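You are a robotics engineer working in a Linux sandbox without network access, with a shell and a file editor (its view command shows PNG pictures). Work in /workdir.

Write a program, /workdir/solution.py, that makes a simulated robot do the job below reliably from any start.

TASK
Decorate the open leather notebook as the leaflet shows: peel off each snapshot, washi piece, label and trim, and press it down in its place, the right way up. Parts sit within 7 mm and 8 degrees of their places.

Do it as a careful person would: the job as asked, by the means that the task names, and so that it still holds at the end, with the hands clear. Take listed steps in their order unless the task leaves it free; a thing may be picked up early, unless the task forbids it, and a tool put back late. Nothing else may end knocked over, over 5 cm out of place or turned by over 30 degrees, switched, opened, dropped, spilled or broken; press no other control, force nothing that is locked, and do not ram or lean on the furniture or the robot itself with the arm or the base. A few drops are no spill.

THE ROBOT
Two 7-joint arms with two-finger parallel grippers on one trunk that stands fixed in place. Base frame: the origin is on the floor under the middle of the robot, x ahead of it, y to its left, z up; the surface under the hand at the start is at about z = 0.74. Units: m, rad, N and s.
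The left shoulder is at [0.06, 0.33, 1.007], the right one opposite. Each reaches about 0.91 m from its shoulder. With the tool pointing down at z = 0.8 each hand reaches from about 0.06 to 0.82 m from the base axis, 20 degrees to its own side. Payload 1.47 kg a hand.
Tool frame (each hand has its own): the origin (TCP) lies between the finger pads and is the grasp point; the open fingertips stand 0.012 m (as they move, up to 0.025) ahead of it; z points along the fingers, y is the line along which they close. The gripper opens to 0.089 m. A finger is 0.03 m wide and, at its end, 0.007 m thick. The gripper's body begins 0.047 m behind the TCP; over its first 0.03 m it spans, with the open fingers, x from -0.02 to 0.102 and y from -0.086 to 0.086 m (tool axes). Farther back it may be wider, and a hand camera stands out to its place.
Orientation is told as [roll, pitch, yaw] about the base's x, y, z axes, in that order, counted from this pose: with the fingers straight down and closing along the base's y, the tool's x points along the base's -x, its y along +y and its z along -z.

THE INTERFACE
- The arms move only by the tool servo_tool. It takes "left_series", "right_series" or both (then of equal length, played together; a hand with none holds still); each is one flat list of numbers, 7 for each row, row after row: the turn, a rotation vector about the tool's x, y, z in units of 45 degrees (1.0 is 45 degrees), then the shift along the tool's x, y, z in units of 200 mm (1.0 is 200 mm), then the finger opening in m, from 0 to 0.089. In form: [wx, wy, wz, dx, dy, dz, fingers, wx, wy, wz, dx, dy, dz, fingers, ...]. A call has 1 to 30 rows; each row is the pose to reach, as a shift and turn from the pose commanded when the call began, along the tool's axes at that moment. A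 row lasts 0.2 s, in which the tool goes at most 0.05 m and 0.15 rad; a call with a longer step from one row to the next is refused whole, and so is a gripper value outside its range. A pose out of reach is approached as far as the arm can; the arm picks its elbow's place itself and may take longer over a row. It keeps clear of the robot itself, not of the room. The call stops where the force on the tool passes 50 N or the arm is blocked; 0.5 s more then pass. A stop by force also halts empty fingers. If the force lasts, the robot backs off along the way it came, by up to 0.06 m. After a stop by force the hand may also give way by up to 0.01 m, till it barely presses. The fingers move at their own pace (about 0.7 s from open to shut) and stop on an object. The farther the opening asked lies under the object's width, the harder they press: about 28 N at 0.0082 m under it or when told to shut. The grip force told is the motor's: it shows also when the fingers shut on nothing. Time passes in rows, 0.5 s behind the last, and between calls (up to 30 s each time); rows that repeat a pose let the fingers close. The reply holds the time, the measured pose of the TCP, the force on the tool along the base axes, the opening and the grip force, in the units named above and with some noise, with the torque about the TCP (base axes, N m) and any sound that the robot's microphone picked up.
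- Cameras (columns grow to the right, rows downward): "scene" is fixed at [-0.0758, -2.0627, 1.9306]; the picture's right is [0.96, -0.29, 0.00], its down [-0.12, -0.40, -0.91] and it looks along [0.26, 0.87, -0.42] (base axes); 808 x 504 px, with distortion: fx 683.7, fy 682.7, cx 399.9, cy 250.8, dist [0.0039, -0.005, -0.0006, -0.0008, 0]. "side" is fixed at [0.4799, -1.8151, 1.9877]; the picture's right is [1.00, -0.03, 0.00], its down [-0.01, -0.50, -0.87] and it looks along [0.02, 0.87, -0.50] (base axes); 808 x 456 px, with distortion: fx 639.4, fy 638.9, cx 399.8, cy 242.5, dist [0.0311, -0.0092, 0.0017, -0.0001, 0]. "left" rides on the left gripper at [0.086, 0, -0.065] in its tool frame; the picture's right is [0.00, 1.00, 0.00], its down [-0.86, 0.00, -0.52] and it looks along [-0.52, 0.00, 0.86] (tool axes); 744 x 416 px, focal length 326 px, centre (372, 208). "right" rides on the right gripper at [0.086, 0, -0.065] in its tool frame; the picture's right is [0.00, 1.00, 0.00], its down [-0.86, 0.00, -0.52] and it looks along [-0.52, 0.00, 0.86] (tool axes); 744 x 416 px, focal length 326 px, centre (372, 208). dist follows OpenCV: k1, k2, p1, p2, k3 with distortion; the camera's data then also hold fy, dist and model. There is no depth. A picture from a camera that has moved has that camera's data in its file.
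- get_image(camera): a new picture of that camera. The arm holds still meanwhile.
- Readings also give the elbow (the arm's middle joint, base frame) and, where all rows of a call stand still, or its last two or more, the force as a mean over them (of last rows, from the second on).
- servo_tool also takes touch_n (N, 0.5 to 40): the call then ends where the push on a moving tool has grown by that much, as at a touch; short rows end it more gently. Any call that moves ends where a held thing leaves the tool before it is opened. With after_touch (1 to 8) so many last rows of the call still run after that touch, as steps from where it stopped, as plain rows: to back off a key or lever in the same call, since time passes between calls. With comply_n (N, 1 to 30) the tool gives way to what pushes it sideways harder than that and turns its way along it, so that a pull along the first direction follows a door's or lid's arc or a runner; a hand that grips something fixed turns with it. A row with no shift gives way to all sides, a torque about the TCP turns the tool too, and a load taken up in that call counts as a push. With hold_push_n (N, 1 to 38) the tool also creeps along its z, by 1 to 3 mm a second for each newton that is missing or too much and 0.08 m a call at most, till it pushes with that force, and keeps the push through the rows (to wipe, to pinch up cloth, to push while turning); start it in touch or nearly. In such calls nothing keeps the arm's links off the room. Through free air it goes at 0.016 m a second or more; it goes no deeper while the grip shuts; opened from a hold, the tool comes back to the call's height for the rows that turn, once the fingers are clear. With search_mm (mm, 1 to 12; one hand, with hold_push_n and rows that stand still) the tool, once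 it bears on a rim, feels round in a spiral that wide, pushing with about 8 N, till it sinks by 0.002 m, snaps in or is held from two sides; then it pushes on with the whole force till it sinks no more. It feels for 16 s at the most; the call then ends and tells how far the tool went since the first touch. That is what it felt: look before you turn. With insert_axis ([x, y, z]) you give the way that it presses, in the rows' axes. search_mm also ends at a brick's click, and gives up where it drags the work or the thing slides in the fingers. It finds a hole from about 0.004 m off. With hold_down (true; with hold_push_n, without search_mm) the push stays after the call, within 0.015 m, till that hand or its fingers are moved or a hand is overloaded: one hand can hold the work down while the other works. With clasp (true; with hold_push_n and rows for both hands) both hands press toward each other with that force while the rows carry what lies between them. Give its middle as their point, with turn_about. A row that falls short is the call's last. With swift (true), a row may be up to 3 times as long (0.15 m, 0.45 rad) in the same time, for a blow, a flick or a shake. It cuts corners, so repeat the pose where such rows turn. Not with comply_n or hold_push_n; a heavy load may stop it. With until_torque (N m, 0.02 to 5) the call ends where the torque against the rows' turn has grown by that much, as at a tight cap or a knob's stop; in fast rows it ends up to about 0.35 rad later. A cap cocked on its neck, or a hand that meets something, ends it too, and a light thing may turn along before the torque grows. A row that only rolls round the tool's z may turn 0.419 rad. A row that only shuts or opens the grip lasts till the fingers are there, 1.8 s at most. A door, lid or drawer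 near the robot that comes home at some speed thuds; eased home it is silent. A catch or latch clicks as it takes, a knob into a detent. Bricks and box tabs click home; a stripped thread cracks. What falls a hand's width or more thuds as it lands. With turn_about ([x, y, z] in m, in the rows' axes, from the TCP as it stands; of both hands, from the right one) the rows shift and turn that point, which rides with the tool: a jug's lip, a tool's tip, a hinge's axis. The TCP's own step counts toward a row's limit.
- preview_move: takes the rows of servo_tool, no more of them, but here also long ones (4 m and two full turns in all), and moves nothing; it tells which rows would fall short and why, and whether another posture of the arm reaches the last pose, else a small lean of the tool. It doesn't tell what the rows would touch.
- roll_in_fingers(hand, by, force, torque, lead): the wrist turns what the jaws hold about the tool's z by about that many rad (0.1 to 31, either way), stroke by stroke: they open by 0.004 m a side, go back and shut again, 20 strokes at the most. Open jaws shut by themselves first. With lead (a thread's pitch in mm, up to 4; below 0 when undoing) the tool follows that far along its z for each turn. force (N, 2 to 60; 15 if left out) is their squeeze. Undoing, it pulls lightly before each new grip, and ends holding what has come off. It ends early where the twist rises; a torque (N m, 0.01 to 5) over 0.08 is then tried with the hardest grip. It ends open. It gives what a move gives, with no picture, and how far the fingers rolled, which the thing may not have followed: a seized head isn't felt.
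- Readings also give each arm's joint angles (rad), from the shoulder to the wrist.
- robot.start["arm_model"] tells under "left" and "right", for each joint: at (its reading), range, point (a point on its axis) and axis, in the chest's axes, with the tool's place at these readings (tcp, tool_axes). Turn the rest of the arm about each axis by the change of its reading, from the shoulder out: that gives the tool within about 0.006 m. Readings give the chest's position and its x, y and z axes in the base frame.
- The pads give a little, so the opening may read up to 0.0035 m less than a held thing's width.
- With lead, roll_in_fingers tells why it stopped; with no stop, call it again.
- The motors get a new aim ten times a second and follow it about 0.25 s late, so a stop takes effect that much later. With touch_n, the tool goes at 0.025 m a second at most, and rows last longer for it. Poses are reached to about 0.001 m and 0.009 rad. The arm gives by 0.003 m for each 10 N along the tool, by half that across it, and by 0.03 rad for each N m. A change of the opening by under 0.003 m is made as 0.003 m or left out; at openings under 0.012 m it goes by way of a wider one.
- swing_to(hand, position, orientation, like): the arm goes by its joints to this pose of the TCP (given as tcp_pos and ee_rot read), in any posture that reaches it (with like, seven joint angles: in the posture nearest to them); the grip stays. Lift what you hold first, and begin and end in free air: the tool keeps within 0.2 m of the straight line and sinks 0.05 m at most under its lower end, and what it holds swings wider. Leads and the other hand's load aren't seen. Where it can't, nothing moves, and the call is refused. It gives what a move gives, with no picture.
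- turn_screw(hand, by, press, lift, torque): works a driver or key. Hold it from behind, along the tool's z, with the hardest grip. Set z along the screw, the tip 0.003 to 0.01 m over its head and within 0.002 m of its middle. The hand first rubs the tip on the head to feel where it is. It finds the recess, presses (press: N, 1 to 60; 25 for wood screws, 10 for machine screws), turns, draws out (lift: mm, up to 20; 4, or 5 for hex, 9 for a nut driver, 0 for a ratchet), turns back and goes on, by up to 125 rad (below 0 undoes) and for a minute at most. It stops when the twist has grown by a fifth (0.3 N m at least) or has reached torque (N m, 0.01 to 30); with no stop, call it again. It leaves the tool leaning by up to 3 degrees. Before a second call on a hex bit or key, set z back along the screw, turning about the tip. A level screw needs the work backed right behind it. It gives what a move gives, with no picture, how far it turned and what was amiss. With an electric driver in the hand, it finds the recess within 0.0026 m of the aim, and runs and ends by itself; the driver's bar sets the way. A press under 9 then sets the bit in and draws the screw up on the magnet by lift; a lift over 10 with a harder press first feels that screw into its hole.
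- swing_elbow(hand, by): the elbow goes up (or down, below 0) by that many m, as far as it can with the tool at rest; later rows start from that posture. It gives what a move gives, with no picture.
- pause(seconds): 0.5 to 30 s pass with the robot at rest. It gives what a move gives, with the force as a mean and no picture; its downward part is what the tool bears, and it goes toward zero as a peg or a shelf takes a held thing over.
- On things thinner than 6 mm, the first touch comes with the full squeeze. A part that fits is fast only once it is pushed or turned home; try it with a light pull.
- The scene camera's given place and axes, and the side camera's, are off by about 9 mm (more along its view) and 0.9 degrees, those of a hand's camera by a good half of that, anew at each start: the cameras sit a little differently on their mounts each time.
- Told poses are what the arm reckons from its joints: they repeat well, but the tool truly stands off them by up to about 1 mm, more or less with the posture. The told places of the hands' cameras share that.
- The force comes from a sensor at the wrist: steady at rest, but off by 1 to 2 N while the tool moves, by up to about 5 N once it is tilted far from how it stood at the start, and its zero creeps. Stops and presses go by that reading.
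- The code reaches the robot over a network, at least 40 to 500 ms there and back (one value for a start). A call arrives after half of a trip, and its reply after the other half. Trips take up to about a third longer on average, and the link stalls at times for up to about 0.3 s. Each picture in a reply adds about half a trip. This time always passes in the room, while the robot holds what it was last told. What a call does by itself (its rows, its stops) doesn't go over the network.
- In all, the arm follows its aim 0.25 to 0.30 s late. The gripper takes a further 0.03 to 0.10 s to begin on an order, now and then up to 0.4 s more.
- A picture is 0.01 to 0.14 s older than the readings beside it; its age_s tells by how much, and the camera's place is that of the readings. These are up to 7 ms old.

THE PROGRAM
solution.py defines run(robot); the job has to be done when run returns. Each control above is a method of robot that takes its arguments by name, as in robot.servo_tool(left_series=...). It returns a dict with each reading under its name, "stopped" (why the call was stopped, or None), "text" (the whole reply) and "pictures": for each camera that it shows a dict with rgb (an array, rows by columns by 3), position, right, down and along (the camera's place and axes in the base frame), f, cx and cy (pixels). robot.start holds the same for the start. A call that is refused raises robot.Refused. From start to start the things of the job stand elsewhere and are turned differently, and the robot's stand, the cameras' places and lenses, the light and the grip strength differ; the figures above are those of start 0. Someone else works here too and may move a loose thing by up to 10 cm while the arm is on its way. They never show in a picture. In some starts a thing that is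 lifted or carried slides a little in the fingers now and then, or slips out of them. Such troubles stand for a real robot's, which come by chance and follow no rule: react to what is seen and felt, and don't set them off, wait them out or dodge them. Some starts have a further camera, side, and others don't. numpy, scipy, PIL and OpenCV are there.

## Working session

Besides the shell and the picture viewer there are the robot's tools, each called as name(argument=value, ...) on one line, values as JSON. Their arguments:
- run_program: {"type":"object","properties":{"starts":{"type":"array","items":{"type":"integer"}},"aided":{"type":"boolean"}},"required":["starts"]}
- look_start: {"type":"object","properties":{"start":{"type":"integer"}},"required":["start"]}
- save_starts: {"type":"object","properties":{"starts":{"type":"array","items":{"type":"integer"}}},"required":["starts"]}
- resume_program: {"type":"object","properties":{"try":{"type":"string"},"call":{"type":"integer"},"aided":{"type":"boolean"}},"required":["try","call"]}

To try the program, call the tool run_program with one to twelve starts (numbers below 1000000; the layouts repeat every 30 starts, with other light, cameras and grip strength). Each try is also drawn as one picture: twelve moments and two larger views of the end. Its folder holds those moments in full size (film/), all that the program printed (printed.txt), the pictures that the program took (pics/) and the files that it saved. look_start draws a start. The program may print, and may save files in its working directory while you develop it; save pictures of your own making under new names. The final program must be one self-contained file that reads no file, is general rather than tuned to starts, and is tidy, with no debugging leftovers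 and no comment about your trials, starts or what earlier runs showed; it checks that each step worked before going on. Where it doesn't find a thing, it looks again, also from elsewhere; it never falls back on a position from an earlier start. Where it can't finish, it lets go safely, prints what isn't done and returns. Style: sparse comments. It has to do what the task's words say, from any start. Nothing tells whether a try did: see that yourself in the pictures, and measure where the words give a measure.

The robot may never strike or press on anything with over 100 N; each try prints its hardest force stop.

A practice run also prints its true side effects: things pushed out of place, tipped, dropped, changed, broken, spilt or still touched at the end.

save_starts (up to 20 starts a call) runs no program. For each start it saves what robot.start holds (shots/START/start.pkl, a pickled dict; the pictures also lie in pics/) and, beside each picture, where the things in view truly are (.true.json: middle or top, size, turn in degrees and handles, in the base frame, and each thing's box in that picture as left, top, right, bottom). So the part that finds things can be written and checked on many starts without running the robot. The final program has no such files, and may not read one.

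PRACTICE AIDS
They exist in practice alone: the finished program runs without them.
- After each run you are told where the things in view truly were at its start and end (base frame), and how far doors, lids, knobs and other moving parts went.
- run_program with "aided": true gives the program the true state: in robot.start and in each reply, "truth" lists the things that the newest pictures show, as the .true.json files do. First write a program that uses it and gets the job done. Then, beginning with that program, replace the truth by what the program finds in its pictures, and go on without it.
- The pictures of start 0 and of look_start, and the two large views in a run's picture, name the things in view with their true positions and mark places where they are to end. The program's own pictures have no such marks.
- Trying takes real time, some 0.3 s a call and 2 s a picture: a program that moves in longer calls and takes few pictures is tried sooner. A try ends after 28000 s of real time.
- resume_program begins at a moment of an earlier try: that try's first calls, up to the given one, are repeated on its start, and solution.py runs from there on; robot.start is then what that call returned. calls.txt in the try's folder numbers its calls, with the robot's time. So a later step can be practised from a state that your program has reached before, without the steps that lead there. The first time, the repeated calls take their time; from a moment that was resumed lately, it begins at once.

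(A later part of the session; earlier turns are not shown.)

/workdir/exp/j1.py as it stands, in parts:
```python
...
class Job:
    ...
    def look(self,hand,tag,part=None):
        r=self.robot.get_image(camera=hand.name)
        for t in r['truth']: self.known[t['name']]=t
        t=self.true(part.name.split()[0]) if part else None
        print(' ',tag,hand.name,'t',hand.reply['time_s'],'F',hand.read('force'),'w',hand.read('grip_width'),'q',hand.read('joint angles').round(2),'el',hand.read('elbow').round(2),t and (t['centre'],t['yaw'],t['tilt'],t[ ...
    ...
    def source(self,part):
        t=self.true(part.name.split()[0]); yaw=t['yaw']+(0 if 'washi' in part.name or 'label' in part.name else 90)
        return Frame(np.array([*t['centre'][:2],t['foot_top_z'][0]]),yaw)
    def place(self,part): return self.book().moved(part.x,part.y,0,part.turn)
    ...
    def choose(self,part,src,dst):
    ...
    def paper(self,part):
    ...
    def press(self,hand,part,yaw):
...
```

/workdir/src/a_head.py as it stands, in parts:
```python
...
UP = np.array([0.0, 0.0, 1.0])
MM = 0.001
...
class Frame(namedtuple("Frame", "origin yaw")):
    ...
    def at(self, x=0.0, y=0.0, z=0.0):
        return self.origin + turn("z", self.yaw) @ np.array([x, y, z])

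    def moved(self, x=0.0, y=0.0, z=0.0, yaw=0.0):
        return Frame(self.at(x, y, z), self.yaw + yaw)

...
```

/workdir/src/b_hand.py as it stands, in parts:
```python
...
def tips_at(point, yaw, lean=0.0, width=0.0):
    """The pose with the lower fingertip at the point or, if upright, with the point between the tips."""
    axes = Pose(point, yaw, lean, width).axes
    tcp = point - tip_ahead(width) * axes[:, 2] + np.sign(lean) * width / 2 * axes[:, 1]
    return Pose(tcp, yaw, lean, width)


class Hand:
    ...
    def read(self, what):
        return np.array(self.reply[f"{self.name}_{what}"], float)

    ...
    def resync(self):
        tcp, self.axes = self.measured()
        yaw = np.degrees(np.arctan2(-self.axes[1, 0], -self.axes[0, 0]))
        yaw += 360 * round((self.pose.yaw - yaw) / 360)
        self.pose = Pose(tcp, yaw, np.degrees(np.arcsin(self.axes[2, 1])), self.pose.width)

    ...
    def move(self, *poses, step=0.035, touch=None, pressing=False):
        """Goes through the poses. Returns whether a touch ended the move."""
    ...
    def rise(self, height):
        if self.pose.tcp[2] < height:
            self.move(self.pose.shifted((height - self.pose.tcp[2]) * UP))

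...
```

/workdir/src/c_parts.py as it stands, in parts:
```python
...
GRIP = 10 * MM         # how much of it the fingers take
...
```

View /workdir/view/a.png

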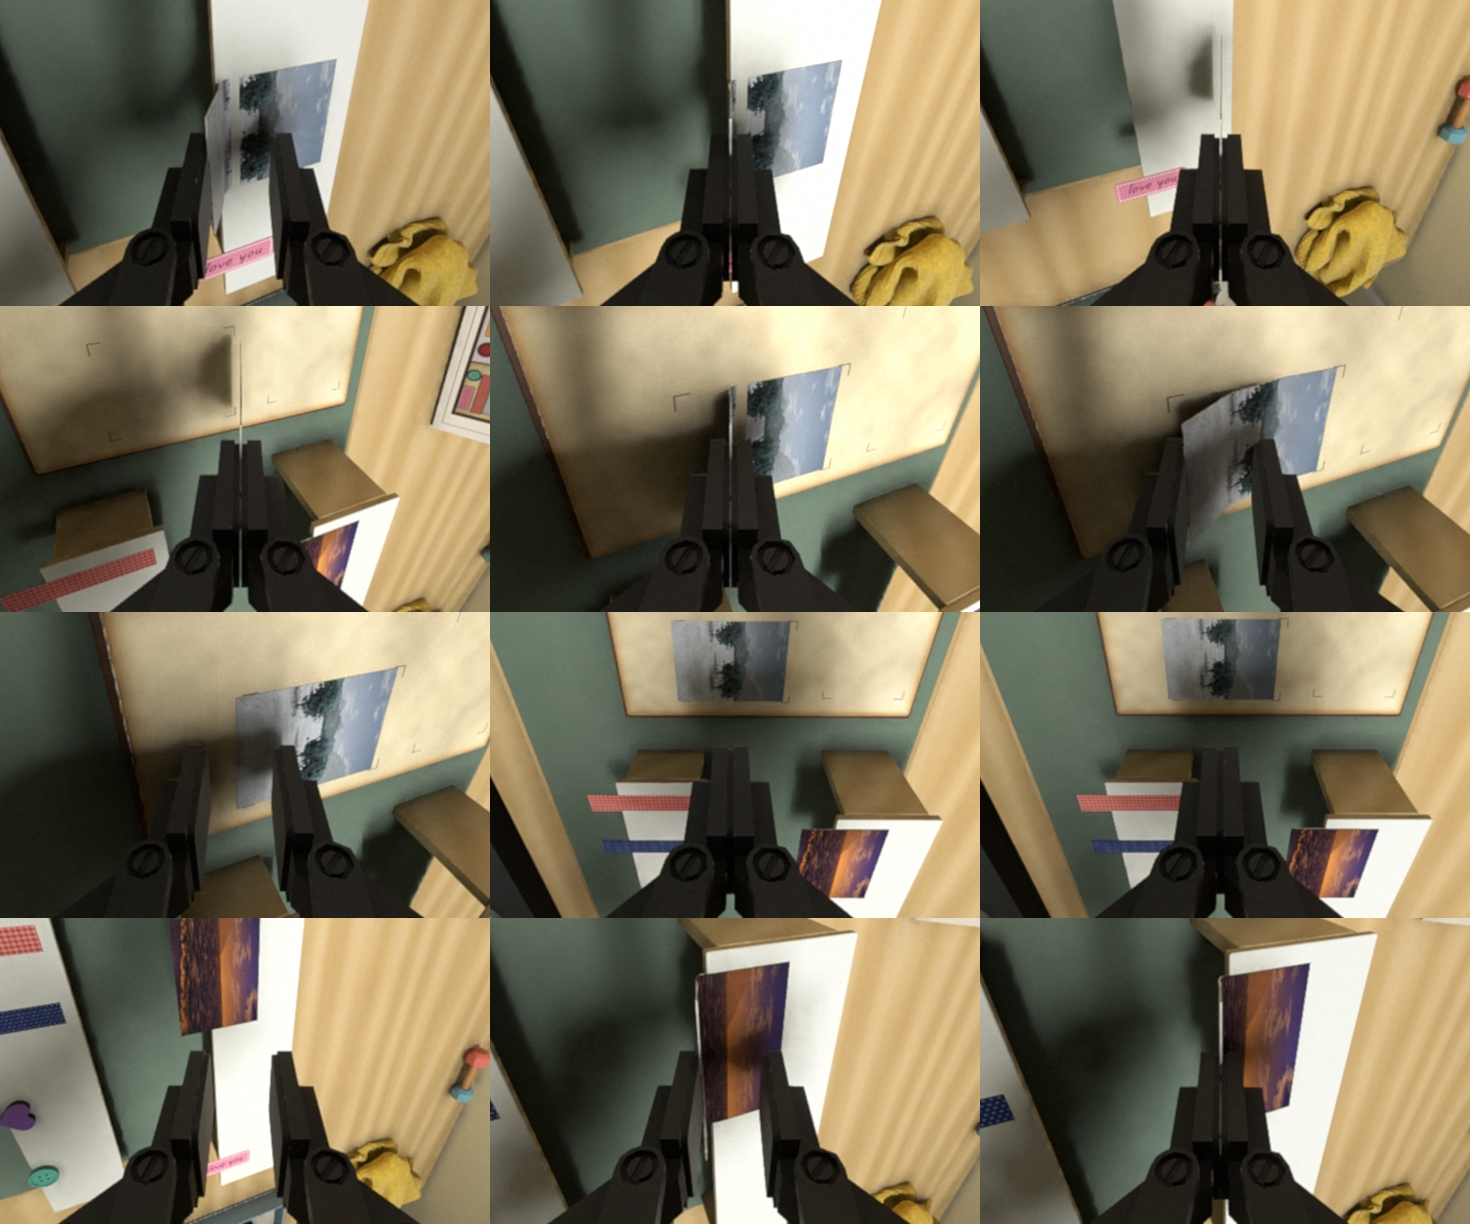

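```bash
cd /workdir && ls && ls src exp tools && cat src/a_head.py src/b_hand.py src/c_parts.py
```

```text
exp
pics
runs
shots
solution.py
src
start0
tools
view
exp:
e1.py
e10.py
e11.py
e12.py
e13.py
e14.py
e15.py
e16.py
e17.py
e18.py
e19.py
e2.py
e20.py
e21.py
e3.py
e4.py
e5.py
e6.py
e7.py
e8.py
e9.py
feas.py
j1.py
p1.py
p2.py

src:
a_head.py
b_hand.py
c_parts.py

tools:
base.py
geo.py
kin.py
last.sh
mk.sh
mont.py
more.py
more2.py
truth.py
"""Decorates the open notebook as the leaflet shows, with the hand cameras as eyes."""
from collections import namedtuple

import cv2
import numpy as np
from scipy.optimize import least_squares, linear_sum_assignment
from scipy.spatial.transform import Rotation

UP = np.array([0.0, 0.0, 1.0])
MM = 0.001


class Trouble(Exception):
    pass


def turn(axis, degrees):
    return Rotation.from_euler(axis, degrees, degrees=True).as_matrix()


class Frame(namedtuple("Frame", "origin yaw")):
    """A level frame: its origin in the base frame, and its turn in degrees."""

    def at(self, x=0.0, y=0.0, z=0.0):
        return self.origin + turn("z", self.yaw) @ np.array([x, y, z])

    def moved(self, x=0.0, y=0.0, z=0.0, yaw=0.0):
        return Frame(self.at(x, y, z), self.yaw + yaw)

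    def local(self, point):
        return (point - self.origin) @ turn("z", self.yaw)


# ---------------------------------------------------------------- hands

DOWN = np.diag([-1.0, 1.0, -1.0])


def tip_ahead(width):
    """How far the fingertips stand ahead of the TCP; the fingers swing on links."""
    return np.sqrt(0.055 ** 2 - (width / 2 - 0.009) ** 2) - 0.030


class Pose(namedtuple("Pose", "tcp yaw lean width")):
    """Tool pose: yaw counts on past a full turn, lean tilts the fingers in their closing plane."""

    @property
    def axes(self):
        return turn("z", self.yaw) @ turn("x", self.lean) @ DOWN

    def shifted(self, by):
        return self._replace(tcp=self.tcp + by)


def tips_at(point, yaw, lean=0.0, width=0.0):
    """The pose with the lower fingertip at the point or, if upright, with the point between the tips."""
    axes = Pose(point, yaw, lean, width).axes
    tcp = point - tip_ahead(width) * axes[:, 2] + np.sign(lean) * width / 2 * axes[:, 1]
    return Pose(tcp, yaw, lean, width)


class Hand:
    def __init__(self, robot, name):
        self.robot, self.name = robot, name
        self.sign = 1 if name == "left" else -1
        self.mount = np.zeros(6)
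        self.calibrated = False
        self.reply = robot.start
        wound = self.read("joint angles")[6] > 0
        self.pose = Pose(None, 360.0 * self.sign * wound, 0.0, min(self.read("grip_width"), 0.089))
        self.resync()

    def read(self, what):
        return np.array(self.reply[f"{self.name}_{what}"], float)

    def measured(self):
        return self.read("tcp_pos"), Rotation.from_euler("xyz", self.read("ee_rot")).as_matrix() @ DOWN

    def resync(self):
        tcp, self.axes = self.measured()
        yaw = np.degrees(np.arctan2(-self.axes[1, 0], -self.axes[0, 0]))
        yaw += 360 * round((self.pose.yaw - yaw) / 360)
        self.pose = Pose(tcp, yaw, np.degrees(np.arcsin(self.axes[2, 1])), self.pose.width)

    def rows(self, poses, step, turn_step):
        rows, last = [], self.pose
        for pose in poses:
            swing = np.hypot(pose.yaw - last.yaw, pose.lean - last.lean)
            count = int(max(1, np.ceil(np.linalg.norm(pose.tcp - last.tcp) / step), np.ceil(swing / turn_step)))
            for k in range(1, count + 1):
                rows.append(Pose(*(a + (b - a) * k / count for a, b in zip(last[:3], pose[:3])), pose.width))
            last = pose
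        return rows

    def series(self, rows):
        numbers = []
        for row in rows:
            numbers += [*Rotation.from_matrix(self.axes.T @ row.axes).as_rotvec() / (np.pi / 4),
                        *(row.tcp - self.pose.tcp) @ self.axes / 0.2, row.width]
        return {f"{self.name}_series": [float(x) for x in numbers]}

    def reaches(self, poses):
        rows = self.rows(poses, 1.0, 80.0)
        return "fall short" not in self.robot.preview_move(**self.series(rows))["text"]

    def move(self, *poses, step=0.035, touch=None, pressing=False):
        """Goes through the poses. Returns whether a touch ended the move."""
        rows = self.rows(poses, step, 6.5)
        options = {"touch_n": touch} if touch else {}
        while rows:
            batch, rows = rows[:30], rows[30:]
            self.reply = self.robot.servo_tool(**self.series(batch), **options)
            self.pose, self.axes = batch[-1], batch[-1].axes
            tcp, axes = self.measured()
            off = np.linalg.norm(tcp - self.pose.tcp)
            twist = np.degrees(Rotation.from_matrix(axes @ self.axes.T).magnitude())
            stopped = self.reply["stopped"]
            if stopped or not pressing and (off > 4 * MM or twist > 1.5):
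                self.resync()
                if touch and stopped and "touch" in stopped:
                    return True
                raise Trouble(f"the {self.name} hand fell short: {stopped or 'out of reach'}")
        return False

    def rise(self, height):
        if self.pose.tcp[2] < height:
            self.move(self.pose.shifted((height - self.pose.tcp[2]) * UP))

    def park(self):
        if self.pose.tcp[2] < 1.25:
            self.rise(1.0)
            self.move(Pose(np.array([0.37, 0.33 * self.sign, 1.30]), 180.0 * self.sign, 0.0, self.pose.width))
            self.reply = self.robot.swing_to(hand=self.name, position=self.pose.tcp.tolist(), orientation=[0, 0, np.pi],
                                             like=[0.0, -0.24, 0.0, 1.27, 0.0, 2.11, 0.0])
            self.resync()


# ---------------------------------------------------------------- the kit and the leaflet's plan

TAB = 22 * MM          # the end of each paper part that stands out over its shelf
GRIP = 10 * MM         # how much of it the fingers take
TRIM = 5 * MM          # thickness of the trims
PAGE = 6 * MM          # height of the page over the board

Part = namedtuple("Part", "name shape length width x y turn")
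PLAN = [Part(name, shape, *(v * MM for v in figures), turned) for name, shape, *figures, turned in [
    ("snow snapshot", "paper", 76, 58, -23.7, -67.8, 0),
    ("sunset snapshot", "paper", 56, 78, 67.1, -55.0, 0),
    ("meadow snapshot", "paper", 56, 78, -41.3, 55.4, 0),
    ("lake snapshot", "paper", 80, 60, 57.4, 62.4, 0),
    ("blue washi", "paper", 80, 16, 58.1, 16.9, 0),
    ("red washi", "paper", 80, 16, -71.5, -59.8, -90),
    ("teal washi", "paper", 80, 16, 26.8, -54.7, -90),
    ("beige washi", "paper", 80, 16, 2.4, 58.3, -90),
    ("yellow label", "paper", 50, 18, -86.1, 73.2, -90),
    ("pink label", "paper", 50, 18, -93.2, -72.8, -90),
    ("wax seal", "disc", 25, 25, -86.4, 25.7, 0),
    ("gold star", "star", 26, 27, -43.4, -19.6, 0),
    ("purple heart", "heart", 23, 26, -4.4, -19.5, 0),
    ("mint button", "disc", 22, 22, -91.6, -24.3, 0),
]]
```

```bash
cd /workdir && cat exp/j1.py && cat tools/last.sh tools/geo.py tools/truth.py tools/mont.py && ls runs | tail -5 && ls runs/029_start4 && cat runs/029_start4/printed.txt | head -80
```

```text
np.set_printoptions(precision=4,suppress=True,linewidth=200)
def truth_of(job,key):
    for t in job.truth:
        if key in t['name']: return t
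class Job:
    def __init__(self,robot):
        self.robot=robot; self.hands=[Hand(robot,n) for n in('left','right')]; self.truth=robot.start['truth']; self.known={}
    def look(self,hand,tag,part=None):
        r=self.robot.get_image(camera=hand.name)
        for t in r['truth']: self.known[t['name']]=t
        t=self.true(part.name.split()[0]) if part else None
        print(' ',tag,hand.name,'t',hand.reply['time_s'],'F',hand.read('force'),'w',hand.read('grip_width'),'q',hand.read('joint angles').round(2),'el',hand.read('elbow').round(2),t and (t['centre'],t['yaw'],t['tilt'],t['foot_top_z']))
    def true(self,key):
        for n,t in self.known.items():
            if key in n: return t
    def book(self):
        t=self.true('notebook'); return Frame(np.array([*t['centre'][:2],0.753]),t['yaw']+90)
    def source(self,part):
        t=self.true(part.name.split()[0]); yaw=t['yaw']+(0 if 'washi' in part.name or 'label' in part.name else 90)
        return Frame(np.array([*t['centre'][:2],t['foot_top_z'][0]]),yaw)
    def place(self,part): return self.book().moved(part.x,part.y,0,part.turn)
    def route(self,part,src,dst,grasp):
        if part.shape!='paper':
            return [tips_at(f.at(z=z),f.yaw+grasp.yaw) for f,z in((src,.1),(src,0),(src,.08),(dst,.1),(dst,0),(dst,.1))]
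        pose=lambda f,x,y,z,lean,dy=0: tips_at(f.at(x,y,z),f.yaw+grasp.yaw+dy,lean*grasp.side)
        a,b,c=-part.length/2,part.length/2,max(0,part.width/2-15*MM)
        return [pose(src,a,0,.09,grasp.pick),pose(src,a-.01,0,-.015,grasp.pick,5),pose(src,a+.06,0,.11,grasp.pick,-5),
                pose(dst,b-.03,0,.15,grasp.lay),pose(dst,b-.03,0,.06,grasp.lay,5),pose(dst,a-.02,0,0,grasp.lay,-5),pose(dst,0,0,.11,0),
                pose(dst,a,c,0,0),pose(dst,b,c,0,0),pose(dst,b,-c,0,0),pose(dst,a,-c,0,0)]
    def choose(self,part,src,dst):
        near=lambda h: max(np.hypot(p[0]-0.06,p[1]-0.33*h.sign) for p in(src.origin,dst.origin))
        for hand in sorted(self.hands,key=lambda h:(h.pose.tcp[2]>1.25,near(h))):
            for other in self.hands:
                if other is not hand: other.park()
            if part.shape=='paper':
                gs=[Grasp((180+90*side if hand.sign>0 else -180+90*side),side,pick,lay) for pick,lay in((22,22),(30,22),(22,12)) for side in(1,-1)]
            else: gs=[Grasp(180*hand.sign+y,0,0,0) for y in (TY,-TY)]
            for g in gs:
                if hand.reaches(self.route(part,src,dst,g)): return hand,g
        raise Trouble('out of reach')
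    def paper(self,part):
        src=self.source(part); hand,g=self.choose(part,src,self.place(part)); print(part.name,hand.name,g)
        edge=src.moved(TAB-part.length/2); yaw=src.yaw+g.yaw; dip=np.radians(90-g.pick)
        P=lambda point,w=0.0: tips_at(point,yaw,g.pick*g.side,w)
        arc=lambda t,ahead=0: edge.at(ahead-TAB*np.cos(t)+GRIP*np.cos(dip),0,TAB*np.sin(t)-GRIP*np.sin(dip))
        w=0.022
        hand.move(P(arc(0,-5*MM)+0.1*UP,w)); self.look(hand,'above',part)
        hand.move(P(arc(0,-5*MM)+0.025*UP,w))
        hand.move(P(arc(0,-5*MM),w),*[P(arc(t,1*MM*(t>0)),w) for t in np.linspace(0,dip,5)],step=0.005); self.look(hand,'scoop',part)
        T=arc(dip,1*MM)
        hand.move(P(T,0.012),P(T),P(T),pressing=True); self.look(hand,'shut',part)
        L=part.length-TAB
        way=[P(T+edge.at(x*L,0,z*L)-edge.origin) for x,z in((.1,.3),(.35,.7),(.55,1.1))]
        hand.move(*way,step=0.004)
        hand.rise(0.85+part.length+0.0); self.look(hand,'peeled',part)
        dst=self.place(part); hinge=dst.moved(TAB-part.length/2); yaw=dst.yaw+g.yaw; dip=np.radians(90-g.lay)
        P=lambda x,z,w=0.0: tips_at(hinge.at(x-(TAB-GRIP)*np.cos(dip),0,z+(TAB-GRIP)*np.sin(dip)),yaw,g.lay*g.side,w)
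        x0,z0=L*(1-np.cos(dip)),L*np.sin(dip); H=L*dip/3
        hand.move(P(x0,z0+0.085)); hand.move(P(x0,z0+0.02)); self.look(hand,'over',part)
        hand.move(P(x0,z0),P(0.55*x0,0.85*z0),P(0.3*H*dip,H),P(0,0.0),step=0.005,pressing=True); self.look(hand,'laid',part)
        hand.move(hand.pose._replace(width=0.012),hand.pose._replace(width=0.024),hand.pose._replace(width=0.024),pressing=True); self.look(hand,'open',part)
        Q=lambda x,z: tips_at(hinge.at(x,0,z),yaw,g.lay*g.side,0.024)
        hand.move(Q(-0.02,0.004),Q(-0.036,0.004),step=0.004); self.look(hand,'back',part)
        hand.move(Q(-0.036,0.03),tips_at(dst.at(z=0.11),yaw,0,0.0)); self.look(hand,'free',part)
        self.press(hand,part,yaw)
    def press(self,hand,part,yaw):
        dst=self.place(part); a=part.length/2-6*MM; c=max(0,part.width/2-15*MM)
        xs=np.linspace(a,-a,int(np.ceil(2*a/0.012))+1); ys=np.linspace(-c,c,int(np.ceil(2*c/0.03))+1)
        F=[]; first=True
        for x in xs:
            for y in ys:
                P=lambda z: tips_at(dst.at(x,y,z),yaw)
                if first: hand.move(P(0.012)); first=False
                up=hand.pose._replace(tcp=np.r_[hand.pose.tcp[:2],P(0.005).tcp[2]])
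                hand.move(up,up,P(0.005),P(0.001),P(-0.003),P(-0.006),P(-0.006),pressing=True); F.append(hand.read('force'))
            ys=ys[::-1]
        print('  F',np.array(F).T.round(0))
        hand.move(hand.pose.shifted(0.02*UP)); hand.move(tips_at(dst.at(z=0.11),yaw)); self.look(hand,'pressed',part); self.report(part)
    def report(self,part):
        s=self.source(part); d=self.place(part); print('  RESULT',part.name,(d.local(s.origin)*1e3).round(1),s.yaw-d.yaw,'book',self.book(),self.true('board')['centre'],self.true('board')['yaw'])
    def trim(self,part):
        src=self.source(part); hand,g=self.choose(part,src,self.place(part)); print(part.name,hand.name,g)
        span=part.width if TY==0 else part.length; w=span+0.010
        P=lambda f,z,w: tips_at(f.at(z=z),f.yaw+g.yaw,0,w)
        hand.move(P(src,0.1,w)); self.look(hand,'above',part)
        hand.move(P(src,0.012,w)); t=hand.move(P(src,-0.004,w),step=0.002,touch=2.5); print('  touch',t,hand.reply['stopped'],hand.pose.tcp[2]-tip_ahead(w))
        hand.move(hand.pose.shifted(1.2*MM*UP)); self.look(hand,'down',part)
        hand.move(hand.pose._replace(width=span-0.002),hand.pose._replace(width=span-0.008),pressing=True); self.look(hand,'shut',part)
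        for k in range(5):
            hand.move(hand.pose.shifted(2*MM*UP),pressing=True); print('   lift',hand.read('force'),hand.read('tcp_pos'),hand.read('grip_width'),hand.read('gripper_force'))
        hand.rise(0.88); self.look(hand,'lifted',part)
        dst=self.place(part); w=hand.pose.width
        hand.move(P(dst,0.1,w)); hand.move(P(dst,0.012,w)); self.look(hand,'over',part)
        t=hand.move(P(dst,-0.005,w),step=0.002,touch=4); print('  touch',t,hand.reply['stopped'],hand.pose.tcp[2]-tip_ahead(span))
        hand.move(hand.pose.shifted(-4*MM*UP),pressing=True); self.look(hand,'set',part)
        hand.move(hand.pose.shifted(3*MM*UP),pressing=True)
        hand.move(hand.pose._replace(width=span+0.006),pressing=True); self.look(hand,'open',part)
        hand.move(hand.pose.shifted(0.02*UP),step=0.005); hand.move(P(dst,0.02,0.0),P(dst,0.012,0.0))
        hand.move(P(dst,TRIM-0.008,0),P(dst,TRIM-0.008,0),step=0.004,pressing=True); print('  F',hand.read('force'))
        hand.move(P(dst,0.02,0)); hand.move(P(dst,0.11,0)); self.look(hand,'pressed',part); self.report(part)
Grasp=namedtuple('Grasp','yaw side pick lay')
TY=0
def run(robot):
    job=Job(robot)
    for h in job.hands:
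        h.park(); job.look(h,'park')
    for part in PLAN:
        try: (job.paper if part.shape=='paper' else job.trim)(part)
        except Trouble as e:
            print('TROUBLE',e)
            for h in job.hands: print(h.reply['text'][-600:])
            return
    for h in job.hands: h.park()
    job.look(job.hands[0],'end')
    for part in PLAN: job.report(part)
#!/bin/bash
# last.sh [hand] : print + montage of last run
d=$(ls -d /workdir/runs/* | tail -1); echo $d
python3 /workdir/tools/mont.py -c ${2:-3} -x 130 110 620 416 $(ls $d/pics/*_${1:-left}.png | grep -v 000_ | tail -n ${3:-15})
import json,numpy as np,cv2
def load(f):
    P=json.load(open(f[:-4]+'.json')); P={k:(np.array(v) if isinstance(v,list) else v) for k,v in P.items()}
    P['rgb']=cv2.imread(f)[...,::-1].copy(); return P
def proj(P,X):
    d=np.asarray(X)-P['position']; z=d@P['along']
    return np.stack([P['cx']+P['f']*(d@P['right'])/z,P['cy']+P['f']*(d@P['down'])/z],-1)
def ray(P,u,v):
    d=P['along']+(u-P['cx'])/P['f']*P['right']+(v-P['cy'])/P['f']*P['down']; return d/np.linalg.norm(d)
def tri(obs):
    A=np.zeros((3,3));b=np.zeros(3)
    for P,u,v in obs:
        d=ray(P,u,v);M=np.eye(3)-np.outer(d,d);A+=M;b+=M@P['position']
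    return np.linalg.solve(A,b)
def onz(P,u,v,z):
    d=ray(P,u,v); return P['position']+d*(z-P['position'][2])/d[2]
def ortho(P,z,x0,x1,y0,y1,s):
    xs=np.arange(x1,x0,-s); ys=np.arange(y1,y0,-s)
    X=np.stack(np.broadcast_arrays(xs[:,None],ys[None,:],z),-1)
    m=proj(P,X).astype(np.float32)
    return cv2.remap(P['rgb'][...,::-1],m[...,0],m[...,1],cv2.INTER_CUBIC)
import json,glob,sys
def truth(s):
    d={}
    for f in glob.glob(f'/workdir/shots/{s}/pics/*.true.json'):
        for t in json.load(open(f))['things']: d[t['name']]=t
    return d
if __name__=='__main__':
    for s in map(int,sys.argv[1:]):
        d=truth(s); print('START',s)
        for n,t in sorted(d.items(),key=lambda a:(round(a[1]['centre'][2],2),a[1]['centre'][1])): print('  ',n,t['centre'],t['size'],t['yaw'],t['tilt'])
import cv2,numpy as np,sys
def mont(fs,cols=2,out='/workdir/view/a.png',rot=False,scale=1,crop=None):
    ims=[cv2.imread(f) if isinstance(f,str) else f for f in fs]
    if crop: ims=[i[crop[1]:crop[3],crop[0]:crop[2]] for i in ims]
    if rot: ims=[np.ascontiguousarray(i[::-1,::-1]) for i in ims]
    if scale!=1: ims=[cv2.resize(i,None,fx=scale,fy=scale,interpolation=cv2.INTER_CUBIC if scale>1 else cv2.INTER_AREA) for i in ims]
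    h=max(i.shape[0] for i in ims); w=max(i.shape[1] for i in ims)
    ims=[cv2.copyMakeBorder(i,0,h-i.shape[0],0,w-i.shape[1],0) for i in ims]
    while len(ims)%cols: ims.append(ims[0]*0)
    cv2.imwrite(out,np.vstack([np.hstack(ims[i:i+cols]) for i in range(0,len(ims),cols)]))
if __name__=='__main__':
    import argparse
    a=argparse.ArgumentParser(); a.add_argument('f',nargs='+'); a.add_argument('-c',type=int,default=2); a.add_argument('-r',action='store_true'); a.add_argument('-s',type=float,default=1); a.add_argument('-o',default='/workdir/view/a.png'); a.add_argument('-x',type=int,nargs=4)
    a=a.parse_args(); mont(a.f,a.c,a.o,a.r,a.s,a.x)
025_start8
026_start4
027_start8
028_start4
029_start4
calls.txt
film
film.png
pics
printed.txt
solution.py
  park left t 7.5 F [ 0.4  0.2 -0.3] w 0.0888 q [ 0.   -0.25 -0.    1.28  0.    2.11 -0.  ] el [0.04 0.33 1.3 ] None
  park right t 15.4 F [-0.2  0.4  0. ] w 0.0888 q [-0.   -0.25  0.    1.28 -0.    2.11  0.  ] el [ 0.04 -0.33  1.3 ] None
snow snapshot right Grasp(yaw=-90, side=1, pick=22, lay=22)
  above right t 19.4 F [ 0.1 -0.3 -0.2] w 0.022 q [ 0.35 -0.35  0.01  2.61 -0.26  0.54 -1.01] el [ 0.01 -0.35  1.3 ] ([0.496, -0.197, 0.819], -90.0, 0, [0.819, 0.819])
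  scoop right t 24.7 F [-0.2  0.  -0.6] w 0.022 q [ 0.24 -0.1   0.06  2.64 -0.43  0.26 -0.87] el [ 0.08 -0.32  1.3 ] ([0.502, -0.197, 0.83], -90.0, 0, [0.819, 0.841])
  shut right t 26.1 F [ 1.4 -0.5  1.4] w 0.0004 q [ 0.23 -0.12  0.07  2.67 -0.46  0.24 -0.83] el [ 0.08 -0.32  1.3 ] ([0.5, -0.197, 0.831], -90.0, 0, [0.819, 0.843])
  peeled right t 31.6 F [ 0.1 -0.3  0. ] w 0.0004 q [ 0.3  -0.2   0.02  2.51 -0.25  0.48 -1.04] el [ 0.05 -0.33  1.3 ] ([0.514, -0.197, 0.88], -90.0, 68, [0.844, 0.915])
  over right t 34.9 F [ 0.3 -0.1 -0.8] w 0.0004 q [ 0.5   0.18  0.37  2.26 -0.68  0.57 -0.16] el [ 0.14 -0.27  1.29] ([0.436, 0.033, 0.81], -90.0, 69, [0.774, 0.845])
  laid right t 39.6 F [ 1.3 -0.2  1.8] w 0.0004 q [ 0.59  0.3   0.3   2.31 -0.95  0.47  0.14] el [ 0.16 -0.24  1.27] ([0.42, 0.032, 0.765], -90.0, 0, [0.753, 0.777])
  open right t 41.4 F [ 0.2 -0.4 -0.3] w 0.024 q [ 0.58  0.3   0.3   2.31 -0.94  0.47  0.13] el [ 0.16 -0.24  1.27] ([0.414, 0.033, 0.762], -90.0, 11, [0.753, 0.771])
  back right t 43.5 F [ 0.1 -0.5 -0.5] w 0.024 q [ 0.61  0.27  0.32  2.35 -0.95  0.47  0.18] el [ 0.15 -0.24  1.28] ([0.412, 0.033, 0.753], -90.0, 0, [0.753, 0.753])
  free right t 45.4 F [ 0.  -0.1 -0.3] w 0.0 q [ 0.35  0.24  0.47  2.01 -0.13  0.92 -0.68] el [ 0.16 -0.27  1.28] ([0.412, 0.033, 0.753], -90.0, 0, [0.753, 0.753])
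  F [[-4. -1. -3. -4. -3. -2. -3. -3. -3. -4. -3. -3. -3. -3.]
 [-4. -2. -4. -3. -4. -4. -4. -4. -4. -4. -4. -3. -4. -4.]
 [10.  9. 10. 11. 11.  9. 10. 11. 11. 10. 11. 11. 11. 11.]]
  pressed right t 77.7 F [ 0.   0.2 -0.5] w 0.0 q [ 0.34  0.24  0.48  2.02 -0.13  0.92 -0.68] el [ 0.16 -0.27  1.28] ([0.413, 0.034, 0.753], -90.0, 0, [0.753, 0.753])
  RESULT snow snapshot [-4.3  0.8  0. ] 0.0 book Frame(origin=array([0.441, 0.101, 0.753]), yaw=0.0) [0.405, 0.1, 0.779] -90.0
sunset snapshot right Grasp(yaw=-90, side=1, pick=22, lay=22)
  above right t 79.7 F [ 0.1 -0.7 -0.2] w 0.022 q [ 0.22 -0.2   0.37  2.44 -0.25  0.58 -0.78] el [ 0.05 -0.31  1.3 ] ([0.486, -0.092, 0.819], -90.0, 0, [0.819, 0.819])
  scoop right t 85.0 F [-1.  -0.4 -1. ] w 0.022 q [ 0.14  0.05  0.4   2.44 -0.58  0.38 -0.52] el [ 0.12 -0.3   1.3 ] ([0.493, -0.092, 0.828], -90.0, 0, [0.819, 0.837])
  shut right t 86.4 F [-2.5 -0.7  0.3] w 0.0004 q [ 0.15  0.04  0.4   2.47 -0.6   0.37 -0.49] el [ 0.12 -0.3   1.3 ] ([0.492, -0.092, 0.828], -90.0, 0, [0.819, 0.837])
TROUBLE the right hand fell short: stopped in row 11 (right hand): the held thing left the tool; the commanded pose is now the measured one
, -0.01]
left_grip_width: 0.0888
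left_gripper_force: 0.0
left_joint angles: [0.005, -0.246, -0.003, 1.276, 0.0, 2.11, -0.002]
left_elbow: [0.0399, 0.33, 1.304]
right_tcp_pos: [0.41, -0.2146, 1.0669]
right_ee_rot: [0.0, 0.0, 0.0]
right_force: [0.0, 0.2, 0.0]
right_ft_torque: [-0.01, 0.01, 0.01]
right_grip_width: 0.0888
right_gripper_force: 0.1
right_joint angles: [1.374, -0.597, -0.787, 2.105, -0.412, 1.491, -2.428]
right_elbow: [0.0702, -0.4689, 1.2701]
chest position: [-0.0001, 0.0001, 1.007]
chest axes: [[1.0, 0.0, 0.0], [0.0, 1.0, -0.0001], [0.0, 0.0001, 1.0]]
head pan, tilt: [0.187, 0.983]
os: [0.4811, -0.0907, 0.8854]
right_ee_rot: [0.38, 0.005, -1.569]
right_force: [0.5, -0.1, -0.2]
right_ft_torque: [0.04, 0.05, 0.0]
right_grip_width: 0.0
right_gripper_force: 22.7
right_joint angles: [0.147, -0.005, 0.405, 2.414, -0.457, 0.442, -0.634]
right_elbow: [0.1029, -0.303, 1.3]
right joints allow a turn about the tool's z of: [3.665, -2.269]
chest position: [-0.0001, 0.0001, 1.007]
chest axes: [[1.0, 0.0, 0.0], [0.0, 1.0, -0.0001], [0.0, 0.0001, 1.0]]
head pan, tilt: [0.187, 0.983]
stopped in row 11 (right hand): the held thing left the tool; the commanded pose is now the measured one
```

```bash
cd /workdir && python3 - <<'E'
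s=open('exp/j1.py').read()
a=s.index("    def paper(self,part):"); b=s.index("    def press(self")
new='''    def paper(self,part):
        src=self.source(part); hand,g=self.choose(part,src,self.place(part)); print(part.name,hand.name,g)
        flap=part.length/3
        edge=src.moved(flap-part.length/2); yaw=src.yaw+g.yaw; dip=np.radians(90-g.pick)
        P=lambda point,w=0.0: tips_at(point,yaw,g.pick*g.side,w)
        arc=lambda t,ahead=0: edge.at(ahead-flap*np.cos(t)+GRIP*np.cos(dip),0,flap*np.sin(t)-GRIP*np.sin(dip))
        w=0.028
        hand.move(P(arc(0,-5*MM)+0.1*UP,w)); self.look(hand,'above',part)
        hand.move(P(arc(0,-5*MM)+0.025*UP,w))
        hand.move(P(arc(0,-5*MM),w),*[P(arc(t,0.5*MM*(t>0)),w) for t in np.linspace(0,dip,5)],step=0.005); self.look(hand,'scoop',part)
        T=arc(dip,0.5*MM)
        hand.move(P(T,0.02),P(T,0.012),P(T),P(T),pressing=True); self.look(hand,'shut',part)
        L=part.length-flap
        for x,z in ((.1,.3),(.22,.5),(.35,.7),(.45,.85),(.5,.95),(.55,1.1)):
            hand.move(P(T+edge.at(x*L,0,z*L)-edge.origin),step=0.004,pressing=True); print('    peel',x,z,hand.read('force'),hand.read('grip_width'))
        hand.rise(0.85+part.length+0.0); self.look(hand,'peeled',part)
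        dst=self.place(part); hinge=dst.moved(flap-part.length/2); yaw=dst.yaw+g.yaw; dip=np.radians(90-g.lay)
        P=lambda x,z,w=0.0: tips_at(hinge.at(x-(flap-GRIP)*np.cos(dip),0,z+(flap-GRIP)*np.sin(dip)),yaw,g.lay*g.side,w)
        x0,z0=L*(1-np.cos(dip)),L*np.sin(dip); H=L*dip/3
        hand.move(P(x0,z0+0.085)); hand.move(P(x0,z0+0.02)); self.look(hand,'over',part)
        hand.move(P(x0,z0),P(0.55*x0,0.85*z0),P(0.3*H*dip,H),P(0,0.0),step=0.005,pressing=True); self.look(hand,'laid',part)
        hand.move(hand.pose._replace(width=0.012),hand.pose._replace(width=0.024),hand.pose._replace(width=0.024),pressing=True); self.look(hand,'open',part)
        Q=lambda x,z: tips_at(hinge.at(x,0,z),yaw,g.lay*g.side,0.024)
        hand.move(Q(-flap,0.004),Q(-flap-0.012,0.004),step=0.004); self.look(hand,'back',part)
        hand.move(Q(-flap-0.012,0.03),tips_at(dst.at(z=0.11),yaw,0,0.0)); self.look(hand,'free',part)
        self.press(hand,part,yaw)
'''
s=s[:a]+new+s[b:]
s=s.replace("xs=np.linspace(a,-a,int(np.ceil(2*a/0.012))+1); ys=np.linspace(-c,c,int(np.ceil(2*c/0.03))+1)","xs=np.linspace(a,-a,3); ys=np.array([0.])")
s=s.replace("""            for h in job.hands: print(h.reply['text'][-600:])
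            return""","""            for h in job.hands:
                print(h.reply['text'][-200:]); h.resync(); h.rise(0.95)
""")
s=s.replace(",'q',hand.read('joint angles').round(2),'el',hand.read('elbow').round(2)","")
open('exp/j2.py','w').write(s)
E
cat src/a_head.py src/b_hand.py src/c_parts.py exp/j2.py > solution.py
```

```text
(no output)
```

run_program(starts=[4], aided=true)

```text
start 4: the program crashed; ended at 176 s after 138 calls; force stops 0; side effects: spread dotted is still touched; picture: runs/030_start4/film.png
truly, at the start (base frame, m): small lake snapshot middle [0.498, 0.397, 0.819], turned -90.0 degrees; small meadow snapshot middle [0.486, 0.292, 0.819], turned -90.0 degrees; small sunset snapshot middle [0.486, -0.092, 0.819], turned -90.0 degrees; small snow snapshot middle [0.496, -0.197, 0.819], turned -90.0 degrees; long beige washi piece middle [0.348, 0.315, 0.787], turned 0.0 degrees; long teal washi piece middle [0.348, 0.265, 0.787], turned 0.0 degrees; long red washi piece middle [0.348, -0.065, 0.787], turned 0.0 degrees; long blue washi piece middle [0.348, -0.115, 0.787], turned 0.0 degrees; yellow caption label middle [0.485, 0.482, 0.819], turned 0.0 degrees; pink caption label middle [0.485, -0.282, 0.819], turned 0.0 degrees; stick-on wax seal middle [0.337, 0.39, 0.79], turned -90.0 degrees; stick-on gold star middle [0.338, 0.46, 0.79], turned -90.0 degrees; stick-on purple heart middle [0.337, -0.19, 0.79], turned -90.0 degrees; stick-on mint button middle [0.337, -0.26, 0.79], turned -90.0 degrees; sticker project board middle [0.405, 0.1, 0.779], turned -90.0 degrees; open leather notebook middle [0.44, 0.1, 0.75], turned -90.0 degrees
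truly, at the end (base frame, m): small lake snapshot middle [0.506, 0.397, 0.819], turned -90.0 degrees; small meadow snapshot middle [0.493, 0.293, 0.819], turned -90.0 degrees; small sunset snapshot middle [0.491, -0.091, 0.819], turned -90.0 degrees; small snow snapshot middle [0.42, 0.033, 0.753], turned -90.0 degrees; long beige washi piece middle [0.355, 0.316, 0.787], turned 0.0 degrees; long teal washi piece middle [0.355, 0.266, 0.787], turned 0.0 degrees; long red washi piece middle [0.353, -0.064, 0.787], turned 0.0 degrees; long blue washi piece middle [0.538, 0.117, 0.894], turned 10.0 degrees; yellow caption label middle [0.493, 0.483, 0.819], turned 0.0 degrees; pink caption label middle [0.489, -0.281, 0.819], turned 0.0 degrees; stick-on wax seal middle [0.345, 0.391, 0.79], turned -90.0 degrees; stick-on gold star middle [0.346, 0.461, 0.79], turned -90.0 degrees; stick-on purple heart middle [0.342, -0.189, 0.79], turned -90.0 degrees; stick-on mint button middle [0.342, -0.259, 0.79], turned -90.0 degrees; open leather notebook middle [0.445, 0.101, 0.75], turned -90.0 degrees; sticker project board middle [0.411, 0.101, 0.779], turned -90.0 degrees
 0.   0.6] 0.0004
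    peel 0.22 0.5 [-0.1 -0.4  0. ] 0.0004
    peel 0.35 0.7 [-0.3 -0.3  0.3] 0.0004
    peel 0.45 0.85 [-0.1 -0.1  0.5] 0.0004
    peel 0.5 0.95 [-0.3 -0.9  0.5] 0.0004
    peel 0.55 1.1 [-0.3  0.   0.3] 0.0004
  peeled left t 158.5 F [-0.4 -0.5  0.6] w 0.0004 ([0.374, -0.113, 0.879], 2.0, 70, [0.841, 0.916])
  over left t 162.2 F [-0.4 -0.4  0.7] w 0.0004 ([0.528, 0.118, 0.808], 2.0, 70, [0.771, 0.846])
  laid left t 166.8 F [0.3 1.  4.1] w 0.0004 ([0.514, 0.117, 0.766], 0.0, 4, [0.753, 0.778])
  open left t 168.6 F [-0.3 -0.2  0.4] w 0.024 ([0.509, 0.117, 0.762], -1.0, 13, [0.753, 0.772])
  back left t 170.8 F [-0.5 -0.3  0.4] w 0.024 ([0.488, 0.117, 0.759], -1.0, 9, [0.753, 0.765])
  free left t 172.7 F [0.4 0.3 0. ] w 0.0004 ([0.503, 0.117, 0.832], -74.0, 90, [0.792, 0.872])
TROUBLE the left hand fell short: out of reach
llow a turn about the tool's z of: [5.76, -1.745]
chest position: [-0.0002, -0.0001, 1.007]
chest axes: [[1.0, 0.0, 0.0001], [0.0, 1.0, 0.0001], [-0.0001, -0.0001, 1.0]]
head pan, tilt: [0.187, 0.983]
Traceback (most recent call last):
  File "solution.py", line 271, in run
    try: (job.paper if part.shape=='paper' else job.trim)(part)
         ~~~~~~~~~~~~~~~~~~~~~~~~~~~~~~~~~~~~~~~~~~~~~~~~^^^^^^
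  File "solution.py", line 228, in paper
    self.press(hand,part,yaw)
    ~~~~~~~~~~^^^^^^^^^^^^^^^
  File "solution.py", line 236, in press
    if first: hand.move(P(0.012)); first=False
              ~~~~~~~~~^^^^^^^^^^
  File "solution.py", line 122, in move
    raise Trouble(f"the {self.name} hand fell short: {stopped or 'out of reach'}")
<run_path>.Trouble: the left hand fell short: out of reach

During handling of the above exception, another exception occurred:

Traceback (most recent call last):
  File "solution.py", line 275, in run
    print(h.reply['text'][-200:]); h.resync(); h.rise(0.95)
                                               ~~~~~~^^^^^^
  File "solution.py", line 127, in rise
    self.move(self.pose.shifted((height - self.pose.tcp[2]) * UP))
    ~~~~~~~~~^^^^^^^^^^^^^^^^^^^^^^^^^^^^^^^^^^^^^^^^^^^^^^^^^^^^^
  File "solution.py", line 122, in move
    raise Trouble(f"the {self.name} hand fell short: {stopped or 'out of reach'}")
<run_path>.Trouble: the left hand fell short: out of reach
```

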